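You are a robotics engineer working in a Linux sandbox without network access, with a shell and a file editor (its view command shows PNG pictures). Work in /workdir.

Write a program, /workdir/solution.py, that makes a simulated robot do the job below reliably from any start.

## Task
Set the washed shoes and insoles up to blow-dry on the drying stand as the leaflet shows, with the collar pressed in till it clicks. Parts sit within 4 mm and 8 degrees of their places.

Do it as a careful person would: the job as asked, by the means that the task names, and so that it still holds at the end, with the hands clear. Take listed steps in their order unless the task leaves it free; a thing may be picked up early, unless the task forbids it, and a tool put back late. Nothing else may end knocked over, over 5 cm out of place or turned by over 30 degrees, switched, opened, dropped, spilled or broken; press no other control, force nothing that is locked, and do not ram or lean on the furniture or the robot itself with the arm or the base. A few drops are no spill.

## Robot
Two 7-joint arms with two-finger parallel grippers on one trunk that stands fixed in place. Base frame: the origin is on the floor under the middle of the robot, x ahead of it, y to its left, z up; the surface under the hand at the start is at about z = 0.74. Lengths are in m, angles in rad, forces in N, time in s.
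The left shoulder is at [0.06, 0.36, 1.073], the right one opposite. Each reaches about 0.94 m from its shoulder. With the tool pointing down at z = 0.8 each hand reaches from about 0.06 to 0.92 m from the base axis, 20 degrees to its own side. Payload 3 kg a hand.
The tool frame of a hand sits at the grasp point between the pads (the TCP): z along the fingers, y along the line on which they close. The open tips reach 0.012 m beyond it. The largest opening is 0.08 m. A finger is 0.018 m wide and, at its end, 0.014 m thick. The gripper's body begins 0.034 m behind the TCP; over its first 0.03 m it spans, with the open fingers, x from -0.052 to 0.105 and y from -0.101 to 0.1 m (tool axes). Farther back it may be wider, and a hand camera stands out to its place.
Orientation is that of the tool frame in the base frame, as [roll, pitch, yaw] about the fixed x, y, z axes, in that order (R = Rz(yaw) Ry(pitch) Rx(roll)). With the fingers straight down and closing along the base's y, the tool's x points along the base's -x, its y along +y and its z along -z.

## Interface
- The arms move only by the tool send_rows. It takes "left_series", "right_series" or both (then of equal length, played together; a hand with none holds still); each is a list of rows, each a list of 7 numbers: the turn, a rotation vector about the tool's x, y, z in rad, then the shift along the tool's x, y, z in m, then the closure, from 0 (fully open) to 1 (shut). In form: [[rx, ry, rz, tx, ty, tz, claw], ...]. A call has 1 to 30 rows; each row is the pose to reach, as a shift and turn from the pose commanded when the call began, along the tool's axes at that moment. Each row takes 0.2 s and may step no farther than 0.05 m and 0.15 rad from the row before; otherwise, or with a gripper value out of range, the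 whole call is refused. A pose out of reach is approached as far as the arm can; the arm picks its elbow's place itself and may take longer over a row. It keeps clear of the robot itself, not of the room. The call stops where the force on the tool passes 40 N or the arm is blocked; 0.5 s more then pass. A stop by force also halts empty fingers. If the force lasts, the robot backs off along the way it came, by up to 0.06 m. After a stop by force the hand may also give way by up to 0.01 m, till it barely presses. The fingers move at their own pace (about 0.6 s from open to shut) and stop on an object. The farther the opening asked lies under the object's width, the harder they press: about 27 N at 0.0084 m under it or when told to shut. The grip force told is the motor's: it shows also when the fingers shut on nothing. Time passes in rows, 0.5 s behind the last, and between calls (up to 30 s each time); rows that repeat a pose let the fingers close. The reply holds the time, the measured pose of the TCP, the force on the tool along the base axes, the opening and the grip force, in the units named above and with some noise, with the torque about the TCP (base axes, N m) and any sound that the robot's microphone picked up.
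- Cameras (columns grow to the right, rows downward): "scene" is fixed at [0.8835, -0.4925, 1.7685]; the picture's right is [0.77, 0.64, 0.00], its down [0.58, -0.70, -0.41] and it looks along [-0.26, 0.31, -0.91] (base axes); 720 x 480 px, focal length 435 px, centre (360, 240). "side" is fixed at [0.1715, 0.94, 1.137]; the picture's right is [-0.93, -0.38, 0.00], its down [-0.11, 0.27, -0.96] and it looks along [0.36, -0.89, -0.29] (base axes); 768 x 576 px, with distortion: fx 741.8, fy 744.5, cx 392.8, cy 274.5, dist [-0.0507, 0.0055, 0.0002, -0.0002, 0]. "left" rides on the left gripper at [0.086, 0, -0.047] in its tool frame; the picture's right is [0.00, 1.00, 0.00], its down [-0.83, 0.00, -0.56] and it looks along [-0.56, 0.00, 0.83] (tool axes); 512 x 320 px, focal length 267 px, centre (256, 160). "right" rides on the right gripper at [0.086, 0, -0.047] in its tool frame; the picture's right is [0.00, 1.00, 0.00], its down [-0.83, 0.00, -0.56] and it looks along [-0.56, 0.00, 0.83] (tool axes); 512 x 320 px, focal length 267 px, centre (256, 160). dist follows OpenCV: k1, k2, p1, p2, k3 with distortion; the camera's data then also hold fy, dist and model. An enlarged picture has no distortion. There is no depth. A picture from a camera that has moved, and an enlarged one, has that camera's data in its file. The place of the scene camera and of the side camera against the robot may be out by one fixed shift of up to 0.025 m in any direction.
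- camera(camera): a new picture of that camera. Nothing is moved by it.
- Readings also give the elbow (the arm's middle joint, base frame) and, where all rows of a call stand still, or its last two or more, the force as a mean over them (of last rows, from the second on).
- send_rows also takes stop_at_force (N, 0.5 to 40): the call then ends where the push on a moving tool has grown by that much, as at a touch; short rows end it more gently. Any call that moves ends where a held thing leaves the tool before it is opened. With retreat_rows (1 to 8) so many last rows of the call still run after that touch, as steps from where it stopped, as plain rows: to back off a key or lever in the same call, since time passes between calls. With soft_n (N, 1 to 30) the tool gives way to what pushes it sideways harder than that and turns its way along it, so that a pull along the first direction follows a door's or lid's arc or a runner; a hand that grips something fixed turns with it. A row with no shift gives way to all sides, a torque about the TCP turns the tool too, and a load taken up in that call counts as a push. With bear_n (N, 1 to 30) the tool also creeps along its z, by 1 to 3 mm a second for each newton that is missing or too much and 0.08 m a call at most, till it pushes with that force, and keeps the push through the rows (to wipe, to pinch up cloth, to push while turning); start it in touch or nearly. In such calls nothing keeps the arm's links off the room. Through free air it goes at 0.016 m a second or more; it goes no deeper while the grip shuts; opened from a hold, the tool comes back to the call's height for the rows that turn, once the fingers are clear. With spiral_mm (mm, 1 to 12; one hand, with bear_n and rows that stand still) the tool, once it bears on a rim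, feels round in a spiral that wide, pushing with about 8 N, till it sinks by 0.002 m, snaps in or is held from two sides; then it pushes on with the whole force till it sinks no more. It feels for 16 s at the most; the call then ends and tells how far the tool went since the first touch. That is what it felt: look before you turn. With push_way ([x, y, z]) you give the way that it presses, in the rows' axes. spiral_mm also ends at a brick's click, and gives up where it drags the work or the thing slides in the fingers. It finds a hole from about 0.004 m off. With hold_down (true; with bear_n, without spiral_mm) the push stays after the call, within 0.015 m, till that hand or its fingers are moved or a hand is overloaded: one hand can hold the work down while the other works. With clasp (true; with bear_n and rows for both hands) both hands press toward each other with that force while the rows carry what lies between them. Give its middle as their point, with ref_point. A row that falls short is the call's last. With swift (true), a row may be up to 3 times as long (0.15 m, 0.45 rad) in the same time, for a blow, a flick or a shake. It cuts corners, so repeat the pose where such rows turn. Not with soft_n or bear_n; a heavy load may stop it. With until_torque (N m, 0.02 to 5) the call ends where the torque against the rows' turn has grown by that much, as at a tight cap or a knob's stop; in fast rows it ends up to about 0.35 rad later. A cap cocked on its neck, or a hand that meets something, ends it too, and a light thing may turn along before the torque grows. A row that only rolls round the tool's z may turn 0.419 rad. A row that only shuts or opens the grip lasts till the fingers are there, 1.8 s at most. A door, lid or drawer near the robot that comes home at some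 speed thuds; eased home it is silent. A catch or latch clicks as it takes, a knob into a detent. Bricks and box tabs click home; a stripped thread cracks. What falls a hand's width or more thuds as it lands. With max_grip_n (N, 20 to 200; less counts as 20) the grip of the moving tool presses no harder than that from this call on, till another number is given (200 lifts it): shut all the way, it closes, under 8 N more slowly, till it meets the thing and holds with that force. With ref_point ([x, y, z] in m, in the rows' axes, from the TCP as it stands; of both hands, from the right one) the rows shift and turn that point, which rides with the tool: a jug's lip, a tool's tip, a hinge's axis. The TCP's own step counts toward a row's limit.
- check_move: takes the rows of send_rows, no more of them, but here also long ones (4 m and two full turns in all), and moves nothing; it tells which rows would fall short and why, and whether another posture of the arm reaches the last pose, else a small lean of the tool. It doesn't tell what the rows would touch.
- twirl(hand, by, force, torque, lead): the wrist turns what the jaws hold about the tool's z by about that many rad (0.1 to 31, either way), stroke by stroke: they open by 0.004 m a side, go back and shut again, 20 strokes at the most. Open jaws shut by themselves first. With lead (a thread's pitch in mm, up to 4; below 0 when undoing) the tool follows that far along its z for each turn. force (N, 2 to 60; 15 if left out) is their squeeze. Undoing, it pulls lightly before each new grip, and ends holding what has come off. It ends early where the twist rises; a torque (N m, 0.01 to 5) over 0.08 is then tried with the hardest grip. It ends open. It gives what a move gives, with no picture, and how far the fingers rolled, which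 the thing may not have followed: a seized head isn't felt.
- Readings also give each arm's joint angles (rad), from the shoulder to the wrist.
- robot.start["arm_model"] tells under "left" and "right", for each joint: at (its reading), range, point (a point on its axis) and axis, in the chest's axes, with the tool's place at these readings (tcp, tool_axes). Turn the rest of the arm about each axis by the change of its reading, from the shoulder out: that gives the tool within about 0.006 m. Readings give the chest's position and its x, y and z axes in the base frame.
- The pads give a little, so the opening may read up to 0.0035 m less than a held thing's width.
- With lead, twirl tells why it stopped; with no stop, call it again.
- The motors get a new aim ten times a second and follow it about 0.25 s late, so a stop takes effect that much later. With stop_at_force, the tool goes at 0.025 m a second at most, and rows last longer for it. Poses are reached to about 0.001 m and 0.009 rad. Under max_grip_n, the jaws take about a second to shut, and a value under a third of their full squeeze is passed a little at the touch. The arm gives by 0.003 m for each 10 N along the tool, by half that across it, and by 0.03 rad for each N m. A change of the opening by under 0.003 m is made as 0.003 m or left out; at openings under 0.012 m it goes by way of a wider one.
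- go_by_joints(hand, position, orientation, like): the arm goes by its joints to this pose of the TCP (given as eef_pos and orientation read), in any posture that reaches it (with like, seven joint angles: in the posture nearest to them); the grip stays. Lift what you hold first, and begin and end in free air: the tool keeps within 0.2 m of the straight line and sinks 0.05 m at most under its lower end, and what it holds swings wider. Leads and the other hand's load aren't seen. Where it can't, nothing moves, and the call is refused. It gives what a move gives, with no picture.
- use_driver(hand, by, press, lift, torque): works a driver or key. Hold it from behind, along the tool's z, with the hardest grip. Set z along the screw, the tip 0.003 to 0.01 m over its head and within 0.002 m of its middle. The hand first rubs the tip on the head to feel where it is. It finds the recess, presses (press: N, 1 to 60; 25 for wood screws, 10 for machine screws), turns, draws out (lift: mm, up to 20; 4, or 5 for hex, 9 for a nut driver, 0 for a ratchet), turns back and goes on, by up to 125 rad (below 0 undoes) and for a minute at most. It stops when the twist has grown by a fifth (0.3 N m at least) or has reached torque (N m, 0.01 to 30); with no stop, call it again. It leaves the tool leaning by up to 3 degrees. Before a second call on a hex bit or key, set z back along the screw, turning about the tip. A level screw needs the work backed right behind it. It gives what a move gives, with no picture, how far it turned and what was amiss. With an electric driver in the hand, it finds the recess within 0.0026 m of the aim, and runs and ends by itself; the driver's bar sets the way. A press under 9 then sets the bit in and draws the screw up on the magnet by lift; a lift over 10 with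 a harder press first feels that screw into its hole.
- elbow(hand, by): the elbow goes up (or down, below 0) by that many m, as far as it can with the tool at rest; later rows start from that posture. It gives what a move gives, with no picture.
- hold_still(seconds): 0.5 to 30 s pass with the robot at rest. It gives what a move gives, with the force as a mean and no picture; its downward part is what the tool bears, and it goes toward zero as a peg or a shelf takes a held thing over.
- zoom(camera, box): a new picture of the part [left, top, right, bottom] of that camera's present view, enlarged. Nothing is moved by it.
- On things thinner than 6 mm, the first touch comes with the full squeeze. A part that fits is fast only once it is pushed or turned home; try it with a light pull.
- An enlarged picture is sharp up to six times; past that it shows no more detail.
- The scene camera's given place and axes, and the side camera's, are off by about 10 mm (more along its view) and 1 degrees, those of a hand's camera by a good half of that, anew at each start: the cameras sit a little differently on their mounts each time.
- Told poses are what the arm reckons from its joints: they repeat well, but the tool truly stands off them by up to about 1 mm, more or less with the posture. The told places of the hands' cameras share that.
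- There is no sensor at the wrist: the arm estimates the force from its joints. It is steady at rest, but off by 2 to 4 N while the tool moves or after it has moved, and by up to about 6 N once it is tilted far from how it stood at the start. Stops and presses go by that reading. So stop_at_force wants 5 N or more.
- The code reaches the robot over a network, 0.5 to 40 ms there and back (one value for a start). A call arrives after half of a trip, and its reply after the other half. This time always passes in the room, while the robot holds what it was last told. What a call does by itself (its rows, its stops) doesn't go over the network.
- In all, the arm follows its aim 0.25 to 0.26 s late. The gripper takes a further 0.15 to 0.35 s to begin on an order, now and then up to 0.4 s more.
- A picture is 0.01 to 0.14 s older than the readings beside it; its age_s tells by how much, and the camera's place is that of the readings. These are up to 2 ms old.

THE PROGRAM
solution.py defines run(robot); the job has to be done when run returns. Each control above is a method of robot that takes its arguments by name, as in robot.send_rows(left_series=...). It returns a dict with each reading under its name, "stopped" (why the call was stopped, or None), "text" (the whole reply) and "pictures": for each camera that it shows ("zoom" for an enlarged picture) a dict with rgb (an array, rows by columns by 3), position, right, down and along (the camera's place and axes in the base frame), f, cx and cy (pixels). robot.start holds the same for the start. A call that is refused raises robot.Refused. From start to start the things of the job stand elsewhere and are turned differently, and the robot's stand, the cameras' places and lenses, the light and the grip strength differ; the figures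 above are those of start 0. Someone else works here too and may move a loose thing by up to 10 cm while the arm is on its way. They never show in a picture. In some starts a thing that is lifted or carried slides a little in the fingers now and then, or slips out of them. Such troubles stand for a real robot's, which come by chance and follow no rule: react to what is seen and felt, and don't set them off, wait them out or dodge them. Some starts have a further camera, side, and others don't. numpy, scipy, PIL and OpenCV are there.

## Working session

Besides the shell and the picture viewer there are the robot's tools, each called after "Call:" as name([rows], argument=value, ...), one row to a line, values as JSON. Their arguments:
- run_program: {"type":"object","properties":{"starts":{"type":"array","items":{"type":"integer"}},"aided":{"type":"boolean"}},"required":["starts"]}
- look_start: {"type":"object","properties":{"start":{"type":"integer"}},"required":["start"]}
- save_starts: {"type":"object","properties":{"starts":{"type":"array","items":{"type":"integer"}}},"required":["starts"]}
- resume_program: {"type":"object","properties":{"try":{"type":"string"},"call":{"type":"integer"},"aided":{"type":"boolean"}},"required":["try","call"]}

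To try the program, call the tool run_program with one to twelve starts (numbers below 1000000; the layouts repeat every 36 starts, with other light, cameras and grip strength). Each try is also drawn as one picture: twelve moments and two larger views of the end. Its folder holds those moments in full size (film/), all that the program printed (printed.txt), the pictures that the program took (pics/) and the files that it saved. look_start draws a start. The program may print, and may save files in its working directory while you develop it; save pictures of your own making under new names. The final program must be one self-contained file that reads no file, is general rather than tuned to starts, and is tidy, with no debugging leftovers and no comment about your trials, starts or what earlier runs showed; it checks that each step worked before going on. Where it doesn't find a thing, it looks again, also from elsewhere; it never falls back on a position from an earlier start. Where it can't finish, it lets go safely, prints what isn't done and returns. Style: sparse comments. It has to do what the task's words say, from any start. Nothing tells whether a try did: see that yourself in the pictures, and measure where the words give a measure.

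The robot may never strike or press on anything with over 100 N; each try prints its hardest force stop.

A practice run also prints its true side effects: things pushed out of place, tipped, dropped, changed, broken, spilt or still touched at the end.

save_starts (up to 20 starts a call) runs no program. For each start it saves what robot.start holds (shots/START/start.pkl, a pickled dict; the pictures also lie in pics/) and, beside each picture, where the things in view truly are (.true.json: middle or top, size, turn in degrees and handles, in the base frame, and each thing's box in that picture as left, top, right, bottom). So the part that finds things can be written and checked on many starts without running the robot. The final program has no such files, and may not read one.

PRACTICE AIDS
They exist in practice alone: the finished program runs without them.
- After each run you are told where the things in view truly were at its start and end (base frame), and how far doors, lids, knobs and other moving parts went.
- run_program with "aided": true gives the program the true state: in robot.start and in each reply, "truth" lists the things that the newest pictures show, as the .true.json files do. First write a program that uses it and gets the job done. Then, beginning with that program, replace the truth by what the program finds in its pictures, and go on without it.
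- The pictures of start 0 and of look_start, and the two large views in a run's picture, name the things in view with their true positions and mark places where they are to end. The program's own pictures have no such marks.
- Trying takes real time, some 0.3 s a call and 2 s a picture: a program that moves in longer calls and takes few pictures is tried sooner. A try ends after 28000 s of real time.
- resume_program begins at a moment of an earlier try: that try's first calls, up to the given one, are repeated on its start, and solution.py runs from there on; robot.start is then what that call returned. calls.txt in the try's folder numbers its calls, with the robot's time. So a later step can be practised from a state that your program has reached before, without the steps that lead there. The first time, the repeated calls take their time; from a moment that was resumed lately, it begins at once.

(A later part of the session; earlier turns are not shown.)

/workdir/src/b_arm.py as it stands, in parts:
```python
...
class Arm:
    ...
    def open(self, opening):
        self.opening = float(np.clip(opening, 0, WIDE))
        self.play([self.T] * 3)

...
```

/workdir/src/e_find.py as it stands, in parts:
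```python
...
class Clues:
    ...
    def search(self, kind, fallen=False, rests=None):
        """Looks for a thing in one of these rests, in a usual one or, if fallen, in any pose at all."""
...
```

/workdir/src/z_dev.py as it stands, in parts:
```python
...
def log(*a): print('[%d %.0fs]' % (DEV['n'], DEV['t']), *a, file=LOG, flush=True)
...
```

Call:
run_program(starts=[330,331,332,333,334,335,336,337,338,339,340,341])

```text
start 330: the program ran to its end; ended at 1510 s after 1128 calls; force stops 0; side effects: none; picture: runs/090_start330/film.png
truly, at the start (base frame, m): drying stand middle [0.788, 0.129, 0.761], turned -90.0 degrees; washed green shoe middle [0.615, 0.445, 0.774], turned 117.0 degrees; washed insole middle [0.844, 0.432, 0.782], turned -93.0 degrees; pipe joiner middle [0.701, -0.4, 0.771], turned -39.0 degrees; air spout middle [0.629, -0.154, 0.768], turned 37.0 degrees; washed green shoe middle [0.755, 0.418, 0.774], turned -97.0 degrees; washed insole middle [0.884, 0.43, 0.782], turned -93.0 degrees; pipe joiner middle [0.498, -0.044, 0.771], turned -168.0 degrees; air spout middle [0.789, -0.318, 0.768], turned -76.0 degrees; scent cartridge middle [0.588, -0.27, 0.751], turned 68.0 degrees; travel hair dryer middle [0.774, -0.105, 0.762], turned 14.0 degrees; dryer collar middle [0.705, -0.27, 0.76], turned -88.0 degrees; wooden dryer holder middle [0.816, -0.136, 0.758], turned -86.0 degrees
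truly, at the end (base frame, m): drying stand middle [0.787, 0.129, 0.761], turned -90.0 degrees; washed green shoe middle [0.745, 0.188, 0.786], turned -90.0 degrees; washed insole middle [0.888, 0.189, 0.784], turned -90.0 degrees; pipe joiner middle [0.744, 0.062, 0.789], turned -56.0 degrees; air spout middle [0.832, 0.101, 0.822], turned -90.0 degrees; washed green shoe middle [0.831, 0.188, 0.786], turned -90.0 degrees; washed insole middle [0.684, 0.188, 0.784], turned -90.0 degrees; pipe joiner middle [0.832, 0.062, 0.789], turned -146.0 degrees; air spout middle [0.744, 0.101, 0.822], turned -90.0 degrees; scent cartridge middle [0.787, -0.003, 0.769], turned 90.0 degrees; travel hair dryer middle [0.788, -0.048, 0.855], turned -89.0 degrees; dryer collar middle [0.787, -0.003, 0.794], turned -62.0 degrees
All parts are in place.
real 1022 robot 1510 calls 1128 q3 0.85

start 331: the program ran to its end; ended at 1110 s after 767 calls; force stops 0; side effects: none; picture: runs/090_start331/film.png
truly, at the start (base frame, m): drying stand middle [0.753, 0.018, 0.761], turned -91.0 degrees; washed green shoe middle [0.477, 0.273, 0.774], turned 11.0 degrees; washed insole middle [0.869, 0.342, 0.782], turned -85.0 degrees; pipe joiner middle [0.691, -0.467, 0.771], turned 16.0 degrees; air spout middle [0.7, -0.256, 0.768], turned -118.0 degrees; washed green shoe middle [0.674, 0.375, 0.774], turned 54.0 degrees; washed insole middle [0.908, 0.345, 0.782], turned -85.0 degrees; pipe joiner middle [0.56, -0.288, 0.771], turned 100.0 degrees; air spout middle [0.702, -0.346, 0.768], turned -177.0 degrees; scent cartridge middle [0.853, -0.436, 0.751], turned 152.0 degrees; travel hair dryer middle [0.842, -0.311, 0.761], turned 37.0 degrees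; dryer collar middle [0.461, -0.159, 0.76], turned -56.0 degrees; wooden dryer holder middle [0.839, -0.239, 0.758], turned -90.0 degrees; wooden insole holder middle [0.89, 0.344, 0.76], turned -85.0 degrees
truly, at the end (base frame, m): drying stand middle [0.753, 0.018, 0.761], turned -91.0 degrees; washed green shoe middle [0.797, 0.076, 0.786], turned -92.0 degrees; washed insole middle [0.65, 0.082, 0.784], turned -91.0 degrees; pipe joiner middle [0.795, -0.05, 0.789], turned 26.0 degrees; air spout middle [0.795, -0.011, 0.822], turned -90.0 degrees; washed green shoe middle [0.71, 0.078, 0.786], turned -91.0 degrees; washed insole middle [0.855, 0.076, 0.784], turned -91.0 degrees; pipe joiner middle [0.708, -0.048, 0.789], turned 122.0 degrees; air spout middle [0.709, -0.008, 0.822], turned -92.0 degrees; scent cartridge middle [0.751, -0.114, 0.769], turned 89.0 degrees; travel hair dryer middle [0.748, -0.158, 0.855], turned -91.0 degrees; dryer collar middle [0.75, -0.114, 0.794], turned -51.0 degrees
All parts are in place.
real 820 robot 1110 calls 767 q3 0.82

start 332: the program ran to its end; ended at 793 s after 601 calls; force stops 0; side effects: none; picture: runs/090_start332/film.png
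truly, at the start (base frame, m): drying stand middle [0.554, 0.13, 0.761], turned -179.0 degrees; washed green shoe middle [0.357, 0.423, 0.774], turned 146.0 degrees; washed insole middle [0.73, 0.396, 0.782], turned -86.0 degrees; pipe joiner middle [0.509, -0.111, 0.771], turned 98.0 degrees; air spout middle [0.451, -0.227, 0.768], turned -11.0 degrees; washed green shoe middle [0.642, 0.391, 0.774], turned -92.0 degrees; washed insole middle [0.77, 0.399, 0.782], turned -86.0 degrees; pipe joiner middle [0.403, -0.12, 0.771], turned 88.0 degrees; air spout middle [0.588, -0.103, 0.768], turned -55.0 degrees; scent cartridge middle [0.56, -0.239, 0.751], turned -124.0 degrees; travel hair dryer middle [0.731, -0.196, 0.817], turned -102.0 degrees; dryer collar middle [0.673, -0.371, 0.76], turned -40.0 degrees; wooden dryer holder middle [0.74, -0.152, 0.758], turned -102.0 degrees; wooden insole holder middle [0.751, 0.397, 0.76], turned -86.0 degrees; leaflet middle [0.913, 0.064, 0.873], turned -89.0 degrees
truly, at the end (base frame, m): drying stand middle [0.554, 0.13, 0.761], turned -179.0 degrees; washed green shoe middle [0.612, 0.174, 0.786], turned -179.0 degrees; washed insole middle [0.614, 0.236, 0.784], turned -179.0 degrees; pipe joiner middle [0.486, 0.172, 0.789], turned 125.0 degrees; air spout middle [0.526, 0.174, 0.822], turned -178.0 degrees; washed green shoe middle [0.614, 0.087, 0.786], turned -179.0 degrees; washed insole middle [0.619, 0.028, 0.784], turned -179.0 degrees; pipe joiner middle [0.488, 0.084, 0.789], turned 143.0 degrees; air spout middle [0.527, 0.087, 0.822], turned -177.0 degrees; scent cartridge middle [0.423, 0.128, 0.769], turned 1.0 degrees; travel hair dryer middle [0.378, 0.127, 0.855], turned -180.0 degrees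; dryer collar middle [0.422, 0.127, 0.794], turned 12.0 degrees
All parts are in place.
real 630 robot 793 calls 601 q3 0.55

start 333: the program ran to its end; ended at 945 s after 695 calls; force stops 0; side effects: none; picture: runs/090_start333/film.png
truly, at the start (base frame, m): drying stand middle [0.623, 0.01, 0.761], turned -90.0 degrees; washed green shoe middle [0.513, 0.317, 0.774], turned -99.0 degrees; washed insole middle [0.72, 0.304, 0.782], turned -90.0 degrees; pipe joiner middle [0.744, -0.432, 0.771], turned 26.0 degrees; air spout middle [0.644, -0.254, 0.768], turned 92.0 degrees; washed green shoe middle [0.854, 0.365, 0.774], turned 97.0 degrees; washed insole middle [0.76, 0.303, 0.782], turned -90.0 degrees; pipe joiner middle [0.466, 0.051, 0.771], turned -46.0 degrees; air spout middle [0.434, -0.227, 0.768], turned -82.0 degrees; scent cartridge middle [0.59, -0.424, 0.751], turned 175.0 degrees; travel hair dryer middle [0.733, -0.319, 0.783], turned 127.0 degrees; dryer collar middle [0.518, -0.322, 0.76], turned 58.0 degrees; wooden dryer holder middle [0.747, -0.249, 0.758], turned -90.0 degrees
truly, at the end (base frame, m): drying stand middle [0.623, 0.01, 0.761], turned -90.0 degrees; washed green shoe middle [0.667, 0.071, 0.786], turned -89.0 degrees; washed insole middle [0.519, 0.07, 0.784], turned -90.0 degrees; pipe joiner middle [0.668, -0.057, 0.789], turned 56.0 degrees; air spout middle [0.581, -0.017, 0.822], turned -92.0 degrees; washed green shoe middle [0.579, 0.07, 0.786], turned -90.0 degrees; washed insole middle [0.727, 0.072, 0.784], turned -90.0 degrees; pipe joiner middle [0.579, -0.057, 0.789], turned -79.0 degrees; air spout middle [0.666, -0.017, 0.822], turned -89.0 degrees; scent cartridge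 middle [0.624, -0.123, 0.769], turned -90.0 degrees; travel hair dryer middle [0.624, -0.166, 0.855], turned -89.0 degrees; dryer collar middle [0.623, -0.122, 0.794], turned 83.0 degrees
All parts are in place.
real 752 robot 945 calls 695 q3 0.78

start 334: the program ran to its end; ended at 944 s after 662 calls; force stops 0; side effects: none; picture: runs/090_start334/film.png
truly, at the start (base frame, m): drying stand middle [0.677, -0.017, 0.761], turned 15.0 degrees; washed green shoe middle [0.728, 0.471, 0.774], turned 154.0 degrees; washed insole middle [0.866, 0.314, 0.782], turned -92.0 degrees; pipe joiner middle [0.518, -0.289, 0.771], turned 103.0 degrees; air spout middle [0.594, -0.438, 0.768], turned 71.0 degrees; washed green shoe middle [0.682, 0.261, 0.774], turned 120.0 degrees; washed insole middle [0.906, 0.313, 0.782], turned -92.0 degrees; pipe joiner middle [0.562, -0.241, 0.771], turned -177.0 degrees; air spout middle [0.714, -0.242, 0.768], turned 31.0 degrees; scent cartridge middle [0.685, -0.326, 0.751], turned -97.0 degrees; travel hair dryer middle [0.875, -0.323, 0.761], turned 12.0 degrees; dryer collar middle [0.812, -0.489, 0.76], turned 121.0 degrees; wooden dryer holder middle [0.889, -0.24, 0.758], turned -90.0 degrees
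truly, at the end (base frame, m): drying stand middle [0.677, -0.017, 0.761], turned 15.0 degrees; washed green shoe middle [0.609, 0.01, 0.786], turned 15.0 degrees; washed insole middle [0.646, -0.133, 0.784], turned 15.0 degrees; pipe joiner middle [0.73, 0.044, 0.789], turned 116.0 degrees; air spout middle [0.692, 0.033, 0.822], turned 17.0 degrees; washed green shoe middle [0.63, -0.075, 0.786], turned 16.0 degrees; washed insole middle [0.591, 0.068, 0.784], turned 15.0 degrees; pipe joiner middle [0.753, -0.041, 0.789], turned -153.0 degrees; air spout middle [0.715, -0.051, 0.822], turned 14.0 degrees; scent cartridge middle [0.804, 0.018, 0.769], turned -164.0 degrees; travel hair dryer middle [0.847, 0.03, 0.855], turned 15.0 degrees; dryer collar middle [0.804, 0.019, 0.794], turned 177.0 degrees
All parts are in place.
real 727 robot 944 calls 662 q3 0.82

start 335: the program ran to its end; ended at 884 s after 704 calls; force stops 0; side effects: none; picture: runs/090_start335/film.png
truly, at the start (base frame, m): drying stand middle [0.551, 0.076, 0.761], turned -7.0 degrees; washed green shoe middle [0.536, 0.378, 0.774], turned -126.0 degrees; washed insole middle [0.817, 0.401, 0.782], turned -90.0 degrees; pipe joiner middle [0.751, -0.331, 0.771], turned -120.0 degrees; air spout middle [0.806, 0.023, 0.768], turned -134.0 degrees; washed green shoe middle [0.733, 0.333, 0.774], turned -79.0 degrees; washed insole middle [0.857, 0.4, 0.782], turned -90.0 degrees; pipe joiner middle [0.537, -0.233, 0.771], turned -144.0 degrees; air spout middle [0.525, -0.127, 0.768], turned -176.0 degrees; scent cartridge middle [0.639, -0.166, 0.751], turned -171.0 degrees; travel hair dryer middle [0.85, -0.172, 0.817], turned -87.0 degrees; dryer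 collar middle [0.736, -0.189, 0.76], turned -158.0 degrees; wooden insole holder middle [0.839, 0.401, 0.76], turned -90.0 degrees; leaflet middle [1.014, 0.16, 0.873], turned -92.0 degrees
truly, at the end (base frame, m): drying stand middle [0.551, 0.076, 0.761], turned -7.0 degrees; washed green shoe middle [0.498, 0.126, 0.786], turned -7.0 degrees; washed insole middle [0.502, 0.186, 0.784], turned -7.0 degrees; pipe joiner middle [0.613, 0.025, 0.789], turned -108.0 degrees; air spout middle [0.573, 0.029, 0.822], turned -6.0 degrees; washed green shoe middle [0.486, 0.04, 0.786], turned -7.0 degrees; washed insole middle [0.479, -0.021, 0.784], turned -7.0 degrees; pipe joiner middle [0.623, 0.112, 0.789], turned -68.0 degrees; air spout middle [0.584, 0.115, 0.822], turned -5.0 degrees; scent cartridge middle [0.683, 0.061, 0.769], turned 173.0 degrees; travel hair dryer middle [0.726, 0.056, 0.855], turned -6.0 degrees; dryer collar middle [0.682, 0.061, 0.794], turned -108.0 degrees
All parts are in place.
real 650 robot 884 calls 704 q3 0.62

start 336: the program ran to its end; ended at 986 s after 727 calls; force stops 0; side effects: none; picture: runs/090_start336/film.png
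truly, at the start (base frame, m): drying stand middle [0.765, 0.013, 0.761], turned -85.0 degrees; washed green shoe middle [0.459, 0.228, 0.774], turned -28.0 degrees; washed insole middle [0.814, 0.31, 0.782], turned -90.0 degrees; pipe joiner middle [0.574, 0.115, 0.771], turned -91.0 degrees; air spout middle [0.592, -0.325, 0.768], turned -48.0 degrees; washed green shoe middle [0.643, 0.312, 0.774], turned -89.0 degrees; washed insole middle [0.854, 0.309, 0.782], turned -90.0 degrees; pipe joiner middle [0.63, -0.233, 0.771], turned 101.0 degrees; air spout middle [0.487, -0.419, 0.768], turned -57.0 degrees; scent cartridge middle [0.749, -0.208, 0.751], turned -77.0 degrees; travel hair dryer middle [0.532, -0.104, 0.761], turned -150.0 degrees; dryer collar middle [0.728, -0.367, 0.76], turned 41.0 degrees; wooden dryer holder middle [0.838, -0.24, 0.758], turned -90.0 degrees; wooden insole holder middle [0.835, 0.31, 0.76], turned -90.0 degrees
truly, at the end (base frame, m): drying stand middle [0.766, 0.013, 0.761], turned -85.0 degrees; washed green shoe middle [0.717, 0.071, 0.786], turned -85.0 degrees; washed insole middle [0.86, 0.081, 0.784], turned -85.0 degrees; pipe joiner middle [0.815, -0.05, 0.789], turned -141.0 degrees; air spout middle [0.812, -0.01, 0.822], turned -86.0 degrees; washed green shoe middle [0.805, 0.077, 0.786], turned -85.0 degrees; washed insole middle [0.657, 0.065, 0.784], turned -85.0 degrees; pipe joiner middle [0.728, -0.057, 0.789], turned 113.0 degrees; air spout middle [0.725, -0.018, 0.822], turned -86.0 degrees; scent cartridge middle [0.777, -0.119, 0.769], turned -85.0 degrees; travel hair dryer middle [0.781, -0.162, 0.855], turned -85.0 degrees; dryer collar middle [0.777, -0.118, 0.794], turned 84.0 degrees
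All parts are in place.
real 817 robot 986 calls 727 q3 0.77

start 337: the program ran to its end; ended at 964 s after 671 calls; force stops 0; side effects: none; picture: runs/090_start337/film.png
truly, at the start (base frame, m): drying stand middle [0.621, 0.084, 0.761], turned 7.0 degrees; washed green shoe middle [0.42, 0.351, 0.774], turned -75.0 degrees; washed insole middle [0.773, 0.367, 0.782], turned -105.0 degrees; pipe joiner middle [0.539, -0.131, 0.771], turned -124.0 degrees; air spout middle [0.524, -0.359, 0.768], turned 97.0 degrees; washed green shoe middle [0.602, 0.352, 0.774], turned -114.0 degrees; washed insole middle [0.812, 0.357, 0.782], turned -105.0 degrees; pipe joiner middle [0.564, -0.454, 0.771], turned 137.0 degrees; air spout middle [0.608, -0.209, 0.768], turned -166.0 degrees; scent cartridge middle [0.388, -0.093, 0.751], turned 48.0 degrees; travel hair dryer middle [0.747, -0.347, 0.761], turned -167.0 degrees; dryer collar middle [0.386, -0.296, 0.76], turned -144.0 degrees; wooden dryer holder middle [0.738, -0.19, 0.758], turned -90.0 degrees; wooden insole holder middle [0.794, 0.362, 0.76], turned -105.0 degrees
truly, at the end (base frame, m): drying stand middle [0.621, 0.084, 0.761], turned 7.0 degrees; washed green shoe middle [0.567, 0.033, 0.786], turned 6.0 degrees; washed insole middle [0.549, 0.179, 0.784], turned 7.0 degrees; pipe joiner middle [0.682, 0.135, 0.789], turned -94.0 degrees; air spout middle [0.654, 0.042, 0.822], turned 8.0 degrees; washed green shoe middle [0.556, 0.12, 0.786], turned 7.0 degrees; washed insole middle [0.574, -0.027, 0.784], turned 7.0 degrees; pipe joiner middle [0.693, 0.048, 0.789], turned 176.0 degrees; air spout middle [0.643, 0.13, 0.822], turned 7.0 degrees; scent cartridge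 middle [0.753, 0.1, 0.769], turned -173.0 degrees; travel hair dryer middle [0.796, 0.104, 0.855], turned 6.0 degrees; dryer collar middle [0.752, 0.099, 0.794], turned -113.0 degrees
All parts are in place.
real 797 robot 964 calls 671 q3 0.63

start 338: the program ran to its end; ended at 855 s after 633 calls; force stops 0; side effects: none; picture: runs/090_start338/film.png
truly, at the start (base frame, m): drying stand middle [0.563, -0.086, 0.761], turned -20.0 degrees; washed green shoe middle [0.494, 0.156, 0.774], turned 8.0 degrees; washed insole middle [0.721, 0.206, 0.782], turned -88.0 degrees; pipe joiner middle [0.61, -0.558, 0.771], turned -98.0 degrees; air spout middle [0.385, -0.525, 0.768], turned -176.0 degrees; washed green shoe middle [0.582, 0.318, 0.774], turned -44.0 degrees; washed insole middle [0.761, 0.207, 0.782], turned -88.0 degrees; pipe joiner middle [0.679, -0.451, 0.771], turned -70.0 degrees; air spout middle [0.644, -0.352, 0.768], turned -75.0 degrees; scent cartridge middle [0.428, -0.375, 0.751], turned -133.0 degrees; travel hair dryer middle [0.885, -0.451, 0.762], turned -63.0 degrees; dryer collar middle [0.554, -0.403, 0.76], turned 172.0 degrees; wooden dryer holder middle [0.738, -0.34, 0.758], turned -90.0 degrees
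truly, at the end (base frame, m): drying stand middle [0.564, -0.086, 0.761], turned -20.0 degrees; washed green shoe middle [0.492, -0.106, 0.786], turned -20.0 degrees; washed insole middle [0.471, -0.163, 0.784], turned -20.0 degrees; pipe joiner middle [0.611, -0.151, 0.789], turned -77.0 degrees; air spout middle [0.574, -0.137, 0.822], turned -20.0 degrees; washed green shoe middle [0.523, -0.023, 0.786], turned -20.0 degrees; washed insole middle [0.543, 0.032, 0.784], turned -20.0 degrees; pipe joiner middle [0.642, -0.068, 0.789], turned -9.0 degrees; air spout middle [0.604, -0.055, 0.822], turned -20.0 degrees; scent cartridge middle [0.688, -0.131, 0.769], turned 159.0 degrees; travel hair dryer middle [0.729, -0.146, 0.855], turned -19.0 degrees; dryer collar middle [0.687, -0.132, 0.794], turned -160.0 degrees; wooden dryer holder middle [0.738, -0.34, 0.758], turned -90.0 degrees
All parts are in place.
real 694 robot 855 calls 633 q3 0.72

start 339: the program ran to its end; ended at 979 s after 717 calls; force stops 0; side effects: none; picture: runs/090_start339/film.png
truly, at the start (base frame, m): drying stand middle [0.453, 0.021, 0.761], turned 177.0 degrees; washed green shoe middle [0.401, 0.35, 0.774], turned 95.0 degrees; washed insole middle [0.733, 0.288, 0.782], turned -94.0 degrees; pipe joiner middle [0.509, -0.231, 0.771], turned 119.0 degrees; air spout middle [0.414, -0.3, 0.768], turned -97.0 degrees; washed green shoe middle [0.609, 0.306, 0.774], turned -82.0 degrees; washed insole middle [0.773, 0.285, 0.782], turned -94.0 degrees; pipe joiner middle [0.742, -0.066, 0.771], turned -152.0 degrees; air spout middle [0.61, -0.165, 0.768], turned -152.0 degrees; scent cartridge middle [0.659, -0.415, 0.751], turned 145.0 degrees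; travel hair dryer middle [0.83, -0.287, 0.761], turned 125.0 degrees; dryer collar middle [0.569, -0.327, 0.76], turned 154.0 degrees; wooden insole holder middle [0.755, 0.287, 0.76], turned -94.0 degrees; wooden dryer holder middle [0.738, -0.24, 0.758], turned -90.0 degrees; leaflet middle [0.92, 0.016, 0.873], turned -88.0 degrees
truly, at the end (base frame, m): drying stand middle [0.453, 0.021, 0.761], turned 177.0 degrees; washed green shoe middle [0.51, -0.025, 0.786], turned 177.0 degrees; washed insole middle [0.512, -0.086, 0.784], turned 177.0 degrees; pipe joiner middle [0.384, -0.02, 0.789], turned -172.0 degrees; air spout middle [0.424, -0.021, 0.822], turned 178.0 degrees; washed green shoe middle [0.512, 0.062, 0.786], turned 177.0 degrees; washed insole middle [0.519, 0.122, 0.784], turned 177.0 degrees; pipe joiner middle [0.388, 0.068, 0.789], turned -104.0 degrees; air spout middle [0.428, 0.066, 0.822], turned 177.0 degrees; scent cartridge middle [0.321, 0.026, 0.769], turned -2.0 degrees; travel hair dryer middle [0.277, 0.028, 0.855], turned 179.0 degrees; dryer collar middle [0.322, 0.027, 0.794], turned -171.0 degrees
All parts are in place.
real 773 robot 979 calls 717 q3 0.90

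start 340: the program ran to its end; ended at 954 s after 687 calls; force stops 0; side effects: none; picture: runs/090_start340/film.png
truly, at the start (base frame, m): drying stand middle [0.642, -0.113, 0.761], turned 175.0 degrees; washed green shoe middle [0.522, 0.156, 0.774], turned 39.0 degrees; washed insole middle [0.82, 0.207, 0.782], turned -88.0 degrees; pipe joiner middle [0.753, -0.321, 0.771], turned -90.0 degrees; air spout middle [0.523, -0.327, 0.768], turned 61.0 degrees; washed green shoe middle [0.697, 0.285, 0.774], turned -88.0 degrees; washed insole middle [0.86, 0.209, 0.782], turned -88.0 degrees; pipe joiner middle [0.813, -0.425, 0.771], turned -36.0 degrees; air spout middle [0.658, -0.304, 0.768], turned 24.0 degrees; scent cartridge middle [0.668, -0.545, 0.751], turned 75.0 degrees; travel hair dryer middle [0.859, -0.524, 0.762], turned -55.0 degrees; dryer collar middle [0.655, -0.445, 0.76], turned -35.0 degrees; wooden dryer holder middle [0.838, -0.34, 0.758], turned -90.0 degrees; wooden insole holder middle [0.841, 0.208, 0.76], turned -88.0 degrees
truly, at the end (base frame, m): drying stand middle [0.642, -0.113, 0.761], turned 175.0 degrees; washed green shoe middle [0.698, -0.161, 0.786], turned 175.0 degrees; washed insole middle [0.713, -0.015, 0.784], turned 175.0 degrees; pipe joiner middle [0.571, -0.151, 0.789], turned -84.0 degrees; air spout middle [0.618, -0.067, 0.822], turned 175.0 degrees; washed green shoe middle [0.705, -0.074, 0.786], turned 175.0 degrees; washed insole middle [0.695, -0.218, 0.784], turned 175.0 degrees; pipe joiner middle [0.579, -0.064, 0.789], turned -39.0 degrees; air spout middle [0.611, -0.154, 0.822], turned 176.0 degrees; scent cartridge middle [0.51, -0.102, 0.769], turned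 -5.0 degrees; travel hair dryer middle [0.466, -0.098, 0.855], turned 175.0 degrees; dryer collar middle [0.511, -0.102, 0.794], turned 15.0 degrees
All parts are in place.
real 700 robot 954 calls 687 q3 0.80

start 341: the program ran to its end; ended at 694 s after 535 calls; force stops 0; side effects: none; picture: runs/090_start341/film.png
truly, at the start (base frame, m): drying stand middle [0.609, 0.018, 0.761], turned -93.0 degrees; washed green shoe middle [0.336, 0.065, 0.774], turned -79.0 degrees; washed insole middle [0.753, 0.349, 0.782], turned -89.0 degrees; pipe joiner middle [0.77, -0.127, 0.771], turned -130.0 degrees; air spout middle [0.57, -0.237, 0.768], turned -100.0 degrees; washed green shoe middle [0.651, 0.311, 0.774], turned -117.0 degrees; washed insole middle [0.793, 0.35, 0.782], turned -89.0 degrees; pipe joiner middle [0.509, -0.209, 0.771], turned 28.0 degrees; air spout middle [0.397, -0.116, 0.768], turned 0.0 degrees; scent cartridge middle [0.385, -0.276, 0.751], turned -167.0 degrees; travel hair dryer middle [0.754, -0.408, 0.761], turned -160.0 degrees; dryer collar middle [0.552, -0.463, 0.76], turned 127.0 degrees; wooden dryer holder middle [0.701, -0.301, 0.758], turned -90.0 degrees; wooden insole holder middle [0.775, 0.349, 0.76], turned -89.0 degrees; leaflet middle [0.925, -0.006, 0.873], turned -91.0 degrees
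truly, at the end (base frame, m): drying stand middle [0.609, 0.018, 0.761], turned -93.0 degrees; washed green shoe middle [0.657, 0.074, 0.786], turned -94.0 degrees; washed insole middle [0.509, 0.084, 0.784], turned -93.0 degrees; pipe joiner middle [0.561, -0.046, 0.789], turned -105.0 degrees; air spout middle [0.652, -0.013, 0.822], turned -95.0 degrees; washed green shoe middle [0.569, 0.081, 0.786], turned -93.0 degrees; washed insole middle [0.716, 0.072, 0.784], turned -93.0 degrees; pipe joiner middle [0.649, -0.052, 0.789], turned 40.0 degrees; air spout middle [0.564, -0.007, 0.822], turned -94.0 degrees; scent cartridge middle [0.601, -0.113, 0.769], turned -93.0 degrees; travel hair dryer middle [0.598, -0.158, 0.855], turned -94.0 degrees; dryer collar middle [0.601, -0.113, 0.794], turned 166.0 degrees; wooden dryer holder middle [0.701, -0.301, 0.758], turned -90.0 degrees
All parts are in place.
real 540 robot 694 calls 535 q3 0.77
```

```bash
cd /workdir && tools/sum.sh 090 150 22 | grep -v ADOPT | head -120; cat tools/sum.sh
```

```text
== 090_start330 real 1022 robot 1510 calls 1128 q3 0.85
[123 162s] MISHAP the shoe is not where it was
[187 254s] plan insole 38.3 1 Stop
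[426 547s] MISHAP the spout has turned too far in the fingers
[605 767s] MISHAP the cartridge has turned too far in the fingers
[605 767s] plan cartridge 48.2 2 InHand
[648 826s] plan cartridge 35.9 1 Stop
[672 863s] MISHAP the cartridge slipped out of the fingers
[711 927s] plan cartridge 53.1 2 Stop
[739 980s] MISHAP the cartridge slipped out of the fingers
[772 1035s] plan cartridge 35.6 1 Stop
[795 1070s] MISHAP the cartridge slipped out of the fingers
[829 1121s] plan cartridge 35.9 1 Stop
[900 1202s] plan dryer 53.8 3 Stop
[941 1266s] plan dryer 31.8 2 Stop
== 090_start331 real 820 robot 1110 calls 767 q3 0.82
[83 130s] MISHAP the shoe has turned too far in the fingers
[186 263s] plan insole 38.2 1 Stop
[199 291s] MISHAP the insole slipped out of the fingers
[232 349s] plan insole 61.5 1 Stop
[273 410s] plan insole inf 0 []
[273 410s] ASIDE insole [827. 336.   6.] inf 0
[277 418s] DRAG left [827. 336.   6.] [-135.    0.    0.] True [830.2 334.2  27.2   0.    0.  -60. ]
[281 433s] MISHAP there is no way to bring the insole to its place
[311 481s] plan insole inf 0 []
[311 481s] ASIDE insole [703. 336.   2.] inf 0
[311 481s] DRAG left [703. 336.   2.] [-87.  23.   0.] True [701.7 336.6  22.7   0.    0.  -30. ]
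[316 498s] MISHAP there is no way to bring the insole to its place
[345 545s] plan insole inf 0 []
[345 545s] ASIDE insole [630. 355.   2.] inf 0
[345 545s] DRAG left [630. 355.   2.] [-12. -43.   0.] True [628.2 355.8  22.7   0.    0.  -90. ]
[351 562s] MISHAP there is no way to bring the insole to its place
[381 608s] plan insole 60.3 1 Handover
[590 862s] plan cartridge 34.4 1 Stop
== 090_start332 real 630 robot 793 calls 601 q3 0.55
[75 110s] MISHAP the shoe is not where it was
== 090_start333 real 752 robot 945 calls 695 q3 0.78
[89 145s] MISHAP the shoe is not where it was
[499 657s] plan dryer 44.8 3 Stop
[502 663s] plan dryer 49.7 3 Stop
== 090_start334 real 727 robot 944 calls 662 q3 0.82
[191 280s] plan insole 43.2 1 Stop
[392 538s] plan cartridge 41.5 2 Stop
[470 645s] MISHAP the collar is not where it was
[577 792s] plan dryer 46.1 1 Handover
== 090_start335 real 650 robot 884 calls 704 q3 0.62
== 090_start336 real 817 robot 986 calls 727 q3 0.77
[126 175s] plan insole 36.0 1 Stop
[594 796s] plan insole 48.2 1 Stop
== 090_start337 real 797 robot 964 calls 671 q3 0.63
[492 651s] plan dryer 42.6 1 Handover
[507 695s] MISHAP the dryer is not where it was
[582 800s] plan dryer 49.6 1 Handover
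== 090_start338 real 694 robot 855 calls 633 q3 0.72
[409 522s] plan dryer 45.3 3 Stop
== 090_start339 real 773 robot 979 calls 717 q3 0.90
[477 608s] plan dryer 42.5 1 Handover
== 090_start340 real 700 robot 954 calls 687 q3 0.80
[197 290s] plan insole 39.2 1 Stop
[452 609s] plan dryer 31.8 2 Stop
== 090_start341 real 540 robot 694 calls 535 q3 0.77
#!/bin/bash
# short summary of runs
for d in /workdir/runs/$1*; do echo "== $(basename $d) $(tail -1 $d/printed.txt)"; grep -E "MISHAP|LOOK|REFUSED|Error|Stuck|thud|ADOPT|DRAG|ASIDE|40 N|EASE|plan .* ([3-9][0-9]\.|inf)" $d/log.txt | cut -c1-${2:-130} | head -${3:-12}; done
```

```bash
cd /workdir && awk -F'[][ ]' '$2>=575 && $2<=865' runs/090_start330/log.txt | grep -v -E " fit (stand|shoe|insole|spout|joiner|dryer|collar|leaf|dryer holder)|unwind|elbow" | sed 's/  */ /g' | cut -c1-210 | head -120
```

```text
[575 728s] touch: left -0.3
[576 730s] rows {'bear_n': 10} F [-0.8 2.3 10.5] gap 0.02 STOP []
[576 730s] put: left -0.4
[577 732s] open right 32.0 -> gap 32.0 F [ 1.7 2.5 -1.7] q [ 0.63 1.1 -0.06 0.96 -0.07 0.93 -0.93]
[580 734s] placed [-0.4 -0.5 0. -0. -0. -0.1] [0.6 0.1] 
[580 734s] plan cartridge 28.9 1 Stop
[580 734s] TAKE right cartridge grasp [ 0. 0. 22. 0. -10. -180.] opening 21.8 tool [ 588. -270.2 22. -0. -10. 67.9]
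[585 741s] fit cartridge 1 q 1.00 [ 588. -269.6 0. 0. 0. -112.1] moved 0.6 0.1
[587 742s] fit cartridge 1 q 1.00 [ 588.3 -269.3 0. 0. 0. -112. ] moved 0.4 0.0
[593 751s] open right 0 -> gap 5.2 F [ 0.8 2. -0.2] q [ 0.09 0.55 0.09 2.27 0.42 0.25 -1.42]
[594 751s] grip cartridge q 0.96 delta [-0.3 -0. -0.8 -0.1 -0.1 0.1]
[594 751s] PUT [786.9 -3.6 18. 0. -0. -90.2] tool [786.9 -3.6 40.1 -0. -10. 89.8] F [ 0.8 2. -0.2]
[600 757s] regrip 0.51 0.84 [ 3.9 0.3 -0.3 0.6 -9.1 -0.1]
[600 757s] ADOPT
[605 767s] across cartridge 0.63 [-0. 0. 0.4 0. 0.6 -0. ] 
[605 767s] MISHAP the cartridge has turned too far in the fingers
[605 767s] plan cartridge 48.2 2 InHand
[608 779s] PUT [555. 135. 0. 0. 0. -90.] tool [555.3 138.9 21.8 0.6 -0.9 89.9] F [ 1.1 1.7 -0.9]
[611 784s] regrip 0.79 0.96 [-2.8 -0.2 4.5 -0.3 7.6 0.2]
[611 784s] ADOPT
[614 788s] across cartridge 0.97 [ 1.4 0. -0.8 -0. 0.9 0. ] 
[619 792s] regrip 0.49 0.92 [-1.9 -0. 0.2 -0.1 -0.2 -0. ]
[619 792s] ADOPT
[620 792s] across cartridge 0.98 [ 2.6 -0. -0.1 -0. 0. -0. ] 
[625 797s] touch: left 0.4
[625 797s] put: left 0.4
[626 799s] open right 17.0 -> gap 17.0 F [ 0.4 1.7 -1.5] q [ 0.69 0.86 0.1 1.63 0.09 0.54 -0.9 ]
[629 801s] fit cartridge 2 q 0.88 [555.9 137. -0. 0. 0. -90.3] moved 2.2 0.3
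[648 826s] plan cartridge 35.9 1 Stop
[652 840s] TAKE right cartridge grasp [ 0. 0. 22. 0. -10. -180.] opening 21.8 tool [555.9 137. 22. -0. -10. 89.7]
[661 850s] fit cartridge 1 q 1.00 [555.9 137. -0. 0. 0. -90.2] moved 0.1 0.1
[663 851s] fit cartridge 1 q 1.00 [555.9 137.6 -0. 0. 0. -90.2] moved 0.5 0.0
[669 858s] open right 0 -> gap 5.2 F [ 2. 1.9 -2. ] q [ 0.55 0.89 0.25 1.63 -0.12 0.53 -0.78]
[670 858s] grip cartridge q 0.95 delta [ 0.2 -0. -0.7 0.1 0. 0. ]
[670 858s] PUT [787. -3.4 18. 0. -0. -90.1] tool [787. -3.4 39.9 -0. -10. 89.9] F [ 2. 1.9 -2. ]
[672 863s] rows {} F [ 0.9 2. -1.5] gap 0.0 STOP stopped in row 10 (right hand): the held thing left the tool; the commanded pose is now the measured one []
[672 863s] MISHAP the cartridge slipped out of the fingers
[684 879s] find cartridge 1.64 [650.5 26.9 0. 0. -0. -90.3]
[699 906s] find cartridge 1.62 [650.1 27.4 0. 0. -0. -90.2]
[711 927s] fit cartridge 2 q 0.80 [649.3 26.9 0. 0. -0. -89.3] moved 0.9 0.9
[711 927s] plan cartridge 53.1 2 Stop
[725 961s] TAKE left cartridge grasp [ 0. 0. 22. 0. -15. 90.] opening 37.6 tool [649.3 26.8 22. -0. -15. 0.6]
[729 968s] fit cartridge 1 q 1.00 [650.9 26.4 0. 0. -0. -90.1] moved 1.7 0.8
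[731 969s] fit cartridge 1 q 0.99 [651.2 25.8 0. 0. -0. -90.2] moved 0.6 0.1
[736 976s] open left 0 -> gap 19.2 F [ 0.1 -1.2 0.1] q [ 0.5 0.8 0.01 1.8 -0.41 0.34 0.87]
[737 976s] grip cartridge q 0.87 delta [-0. -0. -0.6 0. 0.6 0. ]
[737 976s] PUT [ 555. -135. 0. 0. 0. -150.] tool [ 555. -135. 21.8 -0. -15. -60. ] F [ 0.1 -1.2 0.1]
[739 980s] rows {} F [-0.6 -2.2 -0.4] gap 0.0 STOP stopped in row 10 (left hand): the held thing left the tool; the commanded pose is now the measured one []
[739 980s] MISHAP the cartridge slipped out of the fingers
[749 994s] find cartridge 1.63 [591.7 -69.5 0. 0. -0. 53.2]
[760 1013s] find cartridge 1.47 [ 591.4 -69. 1. 0.4 1.2 -126. ]
[772 1035s] plan cartridge 35.6 1 Stop
[776 1048s] TAKE right cartridge grasp [ 0. 0. 22. 0. -10. -180.] opening 21.8 tool [591. -69.3 23. -0.4 -11.2 54.1]
[784 1057s] fit cartridge 1 q 0.99 [ 591.5 -68.6 1. 0.4 1.2 -126.6] moved 0.4 0.6
[786 1058s] fit cartridge 1 q 0.98 [ 591.3 -68.2 1. 0.4 1.2 -126.5] moved 0.5 0.1
[792 1066s] open right 0 -> gap 5.2 F [ 0.7 1.4 -0.3] q [ 0.32 0.67 0.16 2.09 -0.06 0.23 -0.44]
[793 1066s] grip cartridge q 0.91 delta [-1.2 -0. 0.3 -0.1 0.5 0.1]
[793 1066s] PUT [787. -3.5 18. 0. -0. -90.1] tool [787. -4.8 40.2 -0.1 -10.5 90.1] F [ 0.7 1.4 -0.3]
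[795 1070s] rows {} F [ 2.9 1.1 -0.8] gap 0.0 STOP stopped in row 5 (right hand): the held thing left the tool; the commanded pose is now the measured one []
[795 1070s] MISHAP the cartridge slipped out of the fingers
[807 1084s] find cartridge 1.58 [ 589.2 -68.6 0. 0. -0. -126.2]
[816 1098s] find cartridge 1.56 [ 589.2 -69.4 0. 0. -0. -126.4]
[829 1121s] plan cartridge 35.9 1 Stop
[829 1121s] TAKE right cartridge grasp [ 0. 0. 22. 0. -10. 0.] opening 21.8 tool [589.2 -69.4 22. -0. -10. 53.6]
[833 1130s] fit cartridge 1 q 1.00 [ 590.5 -68.6 0. 0. -0. -126.2] moved 1.5 0.2
[835 1131s] fit cartridge 1 q 1.00 [ 590.5 -68.1 0. 0. 0. -126.1] moved 0.6 0.1
[841 1139s] open right 0 -> gap 5.2 F [ 2. 2.4 -0.6] q [ 0.65 0.67 -0.12 2.06 0.5 0.29 -0.85]
[842 1139s] grip cartridge q 0.95 delta [-0.2 -0. -0.9 0. 0.2 0.1]
[842 1139s] PUT [787. -3.2 18. -0. 0. 89.9] tool [787. -3.2 40.2 -0. -10. 89.9] F [ 2. 2.4 -0.6]
[847 1144s] regrip 0.99 0.99 [ 0.2 -0. -0.3 0. -0.7 0.1]
[853 1148s] regrip 0.99 0.99 [ 0.1 -0. -0.2 0.1 -0.5 0.1]
[859 1156s] touch: left -0.1
[859 1156s] put: left -0.1
[860 1158s] open right 12.8 -> gap 13.2 F [ 1.6 1.3 -1.3] q [ 0.45 1.31 -0.05 0.71 0.24 1.05 -1.24]
[863 1160s] fit cartridge 1 q 1.00 [787.5 -1.9 18. -0. 0. 89.6] moved 1.5 0.3
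[863 1160s] placed [ -1.5 0.2 0. -0. -0. 179.7] [1.5 0.3] 
[863 1160s] plan collar 16.2 1 Stop
[863 1160s] TAKE right collar grasp [ 0. 0. 30. -0. -15. 180.] opening 74 tool [ 706. -270.8 30. 0. -15. 34. ]
```

```bash
cd /workdir && python3 - <<'E'
import glob,re,collections
T=collections.Counter(); S=collections.Counter(); A=collections.Counter(); per=collections.Counter(); multi=[]
for f in sorted(glob.glob('/workdir/runs/0[7-9]*/log.txt')):
    kind=None; n=collections.Counter(); ad=False
    for l in open(f):
        m=re.search(r'TAKE \w+ (\w+)',l)
        if m: kind=m.group(1); ad=False
        if 'open' in l and ' 0 -> gap' in l: T[kind]+=1
        if 'ADOPT' in l and not ad: A[kind]+=1; ad=True
        m=re.search('MISHAP the (\w+) slipped',l)
        if m: S[m.group(1)]+=1; n[m.group(1)]+=1
    per[sum(n.values())]+=1
    if sum(n.values())>1: multi.append((f[14:27],dict(n)))
for k in T: print(k,T[k],S[k],round(S[k]/T[k],3),A[k])
print(sorted(per.items())); print(*multi,sep='\n')
E
```

```text
shoe 310 15 0.048 41
insole 296 9 0.03 1
joiner 251 7 0.028 9
dryer 247 10 0.04 14
spout 412 10 0.024 36
cartridge 138 9 0.065 10
collar 134 11 0.082 2
[(0, 86), (1, 13), (2, 18), (3, 3), (4, 2), (5, 1)]
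('073_start230/', {'insole': 1, 'spout': 1})
('073_start232/', {'spout': 1, 'dryer': 2})
('078_start240/', {'cartridge': 1, 'dryer': 1})
('078_start241/', {'shoe': 1, 'cartridge': 1})
('078_start246/', {'shoe': 1, 'dryer': 1})
('079_start249/', {'shoe': 2})
('079_start252/', {'shoe': 1, 'dryer': 1})
('079_start255/', {'insole': 1, 'shoe': 1})
('081_start236/', {'spout': 2})
('081_start244/', {'collar': 2})
('081_start250/', {'shoe': 1, 'collar': 1})
('082_start263/', {'shoe': 1, 'joiner': 1, 'collar': 3})
('083_start281/', {'joiner': 2})
('084_start262/', {'shoe': 1, 'joiner': 1})
('085_start284/', {'insole': 1, 'joiner': 1})
('085_start291/', {'spout': 1, 'cartridge': 1})
('086_start302/', {'spout': 1, 'dryer': 1})
('086_start303/', {'cartridge': 1, 'collar': 2})
('086_start304/', {'insole': 1, 'spout': 1})
('087_start309/', {'shoe': 1, 'insole': 1})
('087_start311/', {'insole': 1, 'cartridge': 1})
('089_start317/', {'shoe': 1, 'spout': 1, 'cartridge': 1, 'collar': 1})
('089_start329/', {'joiner': 1, 'spout': 1, 'dryer': 2})
('090_start330/', {'cartridge': 3})<stdin>:10: SyntaxWarning: invalid escape sequence '\w'
```

```bash
cd /workdir && grep -E "insole|PUT|placed|TAKE" runs/090_start336/log.txt | grep -E "insole|placed" | sed 's/  */ /g' | cut -c1-150 | tail -32; echo; awk -F'[][ ]' '$2>=490 && $2<=585' runs/090_start337/log.txt | grep -v -E " fit (stand|shoe|insole|spout|joiner|collar|leaf)|unwind|elbow" | sed 's/  */ /g' | cut -c1-180 | head -50
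```

```text
[212 301s] placed [-0.3 0.7 0. 4.7 -0. -0. ] [0.8 4.7] 
[249 348s] placed [ -0.2 -0. 0. -0. 0. 120. ] [0.2 0. ] 
[281 385s] placed [ 0.2 0.3 -0. 0. 0. 150. ] [0.3 0. ] 
[316 426s] placed [ 0.1 -0. -0. -0. -0. -0.3] [0.1 0.3] 
[351 468s] placed [-0.1 0.4 0. -0. -0. -0.5] [0.4 0.5] 
[382 503s] placed [ 0.4 0.3 -0. 0. 0. -0.2] [0.5 0.2] 
[417 544s] placed [ -0. 0.3 -0. 0. 0. 165. ] [0.3 0. ] 
[458 608s] placed [ -0.4 0.1 0.1 1.7 2. -91.8] [64.4 91.9] 
[501 667s] placed [ 0.5 0.2 0. -0. 0. 0.6] [0.9 0.6] 
[520 699s] fit insole 2 q 0.83 [863.4 79.7 12. 4.4 -0. -85.3] moved 0.8 0.2
[520 699s] fit insole 3 q 0.95 [659.9 65.3 12. 5.3 -0. -85.1] moved 0.9 0.6
[551 742s] placed [ 0.2 0.3 -0. -0.1 -0. -0.9] [0.4 0.9] 
[575 767s] placed [ 1.3 1.2 -0.1 -0.1 -0. -1.4] [1.8 1.4] 
[594 796s] fit insole 3 q 0.89 [863.6 79.3 12. 3.8 0. -84.8] moved 1.2 0.7
[594 796s] fit insole 3 q 0.91 [659.7 64.6 12. 5.3 -0. -85. ] moved 0.8 0.0
[594 796s] plan insole 48.2 1 Stop
[594 796s] TAKE left insole grasp [-35. 0. 43. 0. 30. 180.] opening 15 tool [857. 113.8 54.8 -6.9 29.8 91.7]
[597 812s] fit insole 1 q 0.97 [863. 79.2 12. 3.9 0. -84.9] moved 0.6 0.1
[599 813s] fit insole 1 q 0.97 [861.9 79.1 12. 2.5 -0. -85.2] moved 1.1 1.4
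[606 821s] grip insole q 0.98 delta [-0. 0. 0. -0. -0. -0.]
[614 829s] across insole 0.85 [ 1.7 0. 0.3 -0. -0.8 0. ] 
[624 840s] fit insole 2 q 0.79 [862.1 79.6 12. -0.8 0. -85.3] moved 1.4 0.8
[624 840s] fit insole 2 q 0.97 [862.5 80. 12. 4.5 -0. -85. ] moved 1.1 0.5
[624 840s] placed [ 1.1 0.4 0. 4.5 -0. 0.1] [1.3 4.5] 
[657 881s] placed [ 0.3 1. -0. -0. -0. -0.5] [1.1 0.5] 
[676 909s] fit insole 3 q 0.89 [863.8 80.6 12. 5.5 -0. -84.9] moved 1.4 1.0
[676 909s] fit insole 3 q 0.90 [659.7 64.9 12. 5.3 -0. -84.9] moved 0.2 0.0
[704 944s] placed [ 0.3 0.3 -0. -0.1 -0. -1. ] [0.5 1. ] 
[723 972s] fit insole 3 q 0.86 [864. 80.8 12. 5.7 -0. -84.9] moved 0.2 0.2
[723 972s] fit insole 3 q 0.90 [660. 65.1 12. 5.4 -0. -85.1] moved 0.2 0.1
[727 986s] END insole [0.5 5.4]
[727 986s] END insole [1.8 5.7]

[492 651s] placed [ 0. -0.1 -0. 0. 0. -90. ] [0.1 0. ] 
[492 651s] plan dryer 42.6 1 Handover
[495 681s] TAKE right dryer grasp [ -1.1 6.7 63.2 -180. -75. 99. ] opening 69.5 tool [ 791.6 -343.5 32.8 3.1 -20.6 103.2]
[507 695s] fit dryer 1 q 0.64 [ 805.9 -404.7 19.9 84.4 6. -167. ] moved 0.9 0.4
[507 695s] MISHAP the dryer is not where it was
[525 717s] fit dryer holder 3 q 0.96 [ 738.7 -188.7 -0. -0. 0. -179.9] moved 0.3 0.2
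[525 717s] find dryer 1.48 [ 806.2 -403.9 19.8 84.7 6.2 -166.7]
[543 743s] find dryer 1.38 [ 805.9 -403.9 19.9 84.7 6.4 -166.7]
[558 770s] plan spout 12.3 1 Stop
[558 770s] TAKE left spout grasp [17. 0. 47. 0. 0. 0.] opening 40 tool [658.1 133.6 101.8 0. -3.5 4.7]
[568 787s] open left 0 -> gap 20.8 F [ 1.2 -0.6 -1.7] q [ 0.21 0.57 0.16 1.91 -0.19 0.62 0.58]
[569 787s] grip spout q 0.99 delta [ 0.3 0. 0. 0.1 -1.7 0. ]
[569 787s] PUT [645. 130.5 56. -0. -0. 6.9] tool [662.3 132.6 102.7 0.1 1.7 6.9] F [ 1.2 -0.6 -1.7]
[572 788s] regrip 0.97 0.97 [ 0.1 -0. -0.1 0. -0.3 -0. ]
[577 793s] touch: left -0.3
[578 795s] rows {'bear_n': 10} F [-2.8 -0.8 10.1] gap 0.0208 STOP []
[578 795s] put: left -0.6
[579 797s] open left 32.8 -> gap 32.5 F [-0.3 0. -1. ] q [ 0.19 0.61 0.18 1.82 -0.14 0.75 0.56]
[582 800s] placed [-0.6 -0.2 0. -0. -0. -0.3] [0.7 0.3] 
[582 800s] plan dryer 49.6 1 Handover
[584 823s] TAKE right dryer grasp [ -1.1 6.7 63.2 -180. -75. 99. ] opening 69.5 tool [ 791.3 -343.4 32.4 2.8 -20.2 103.1]
```

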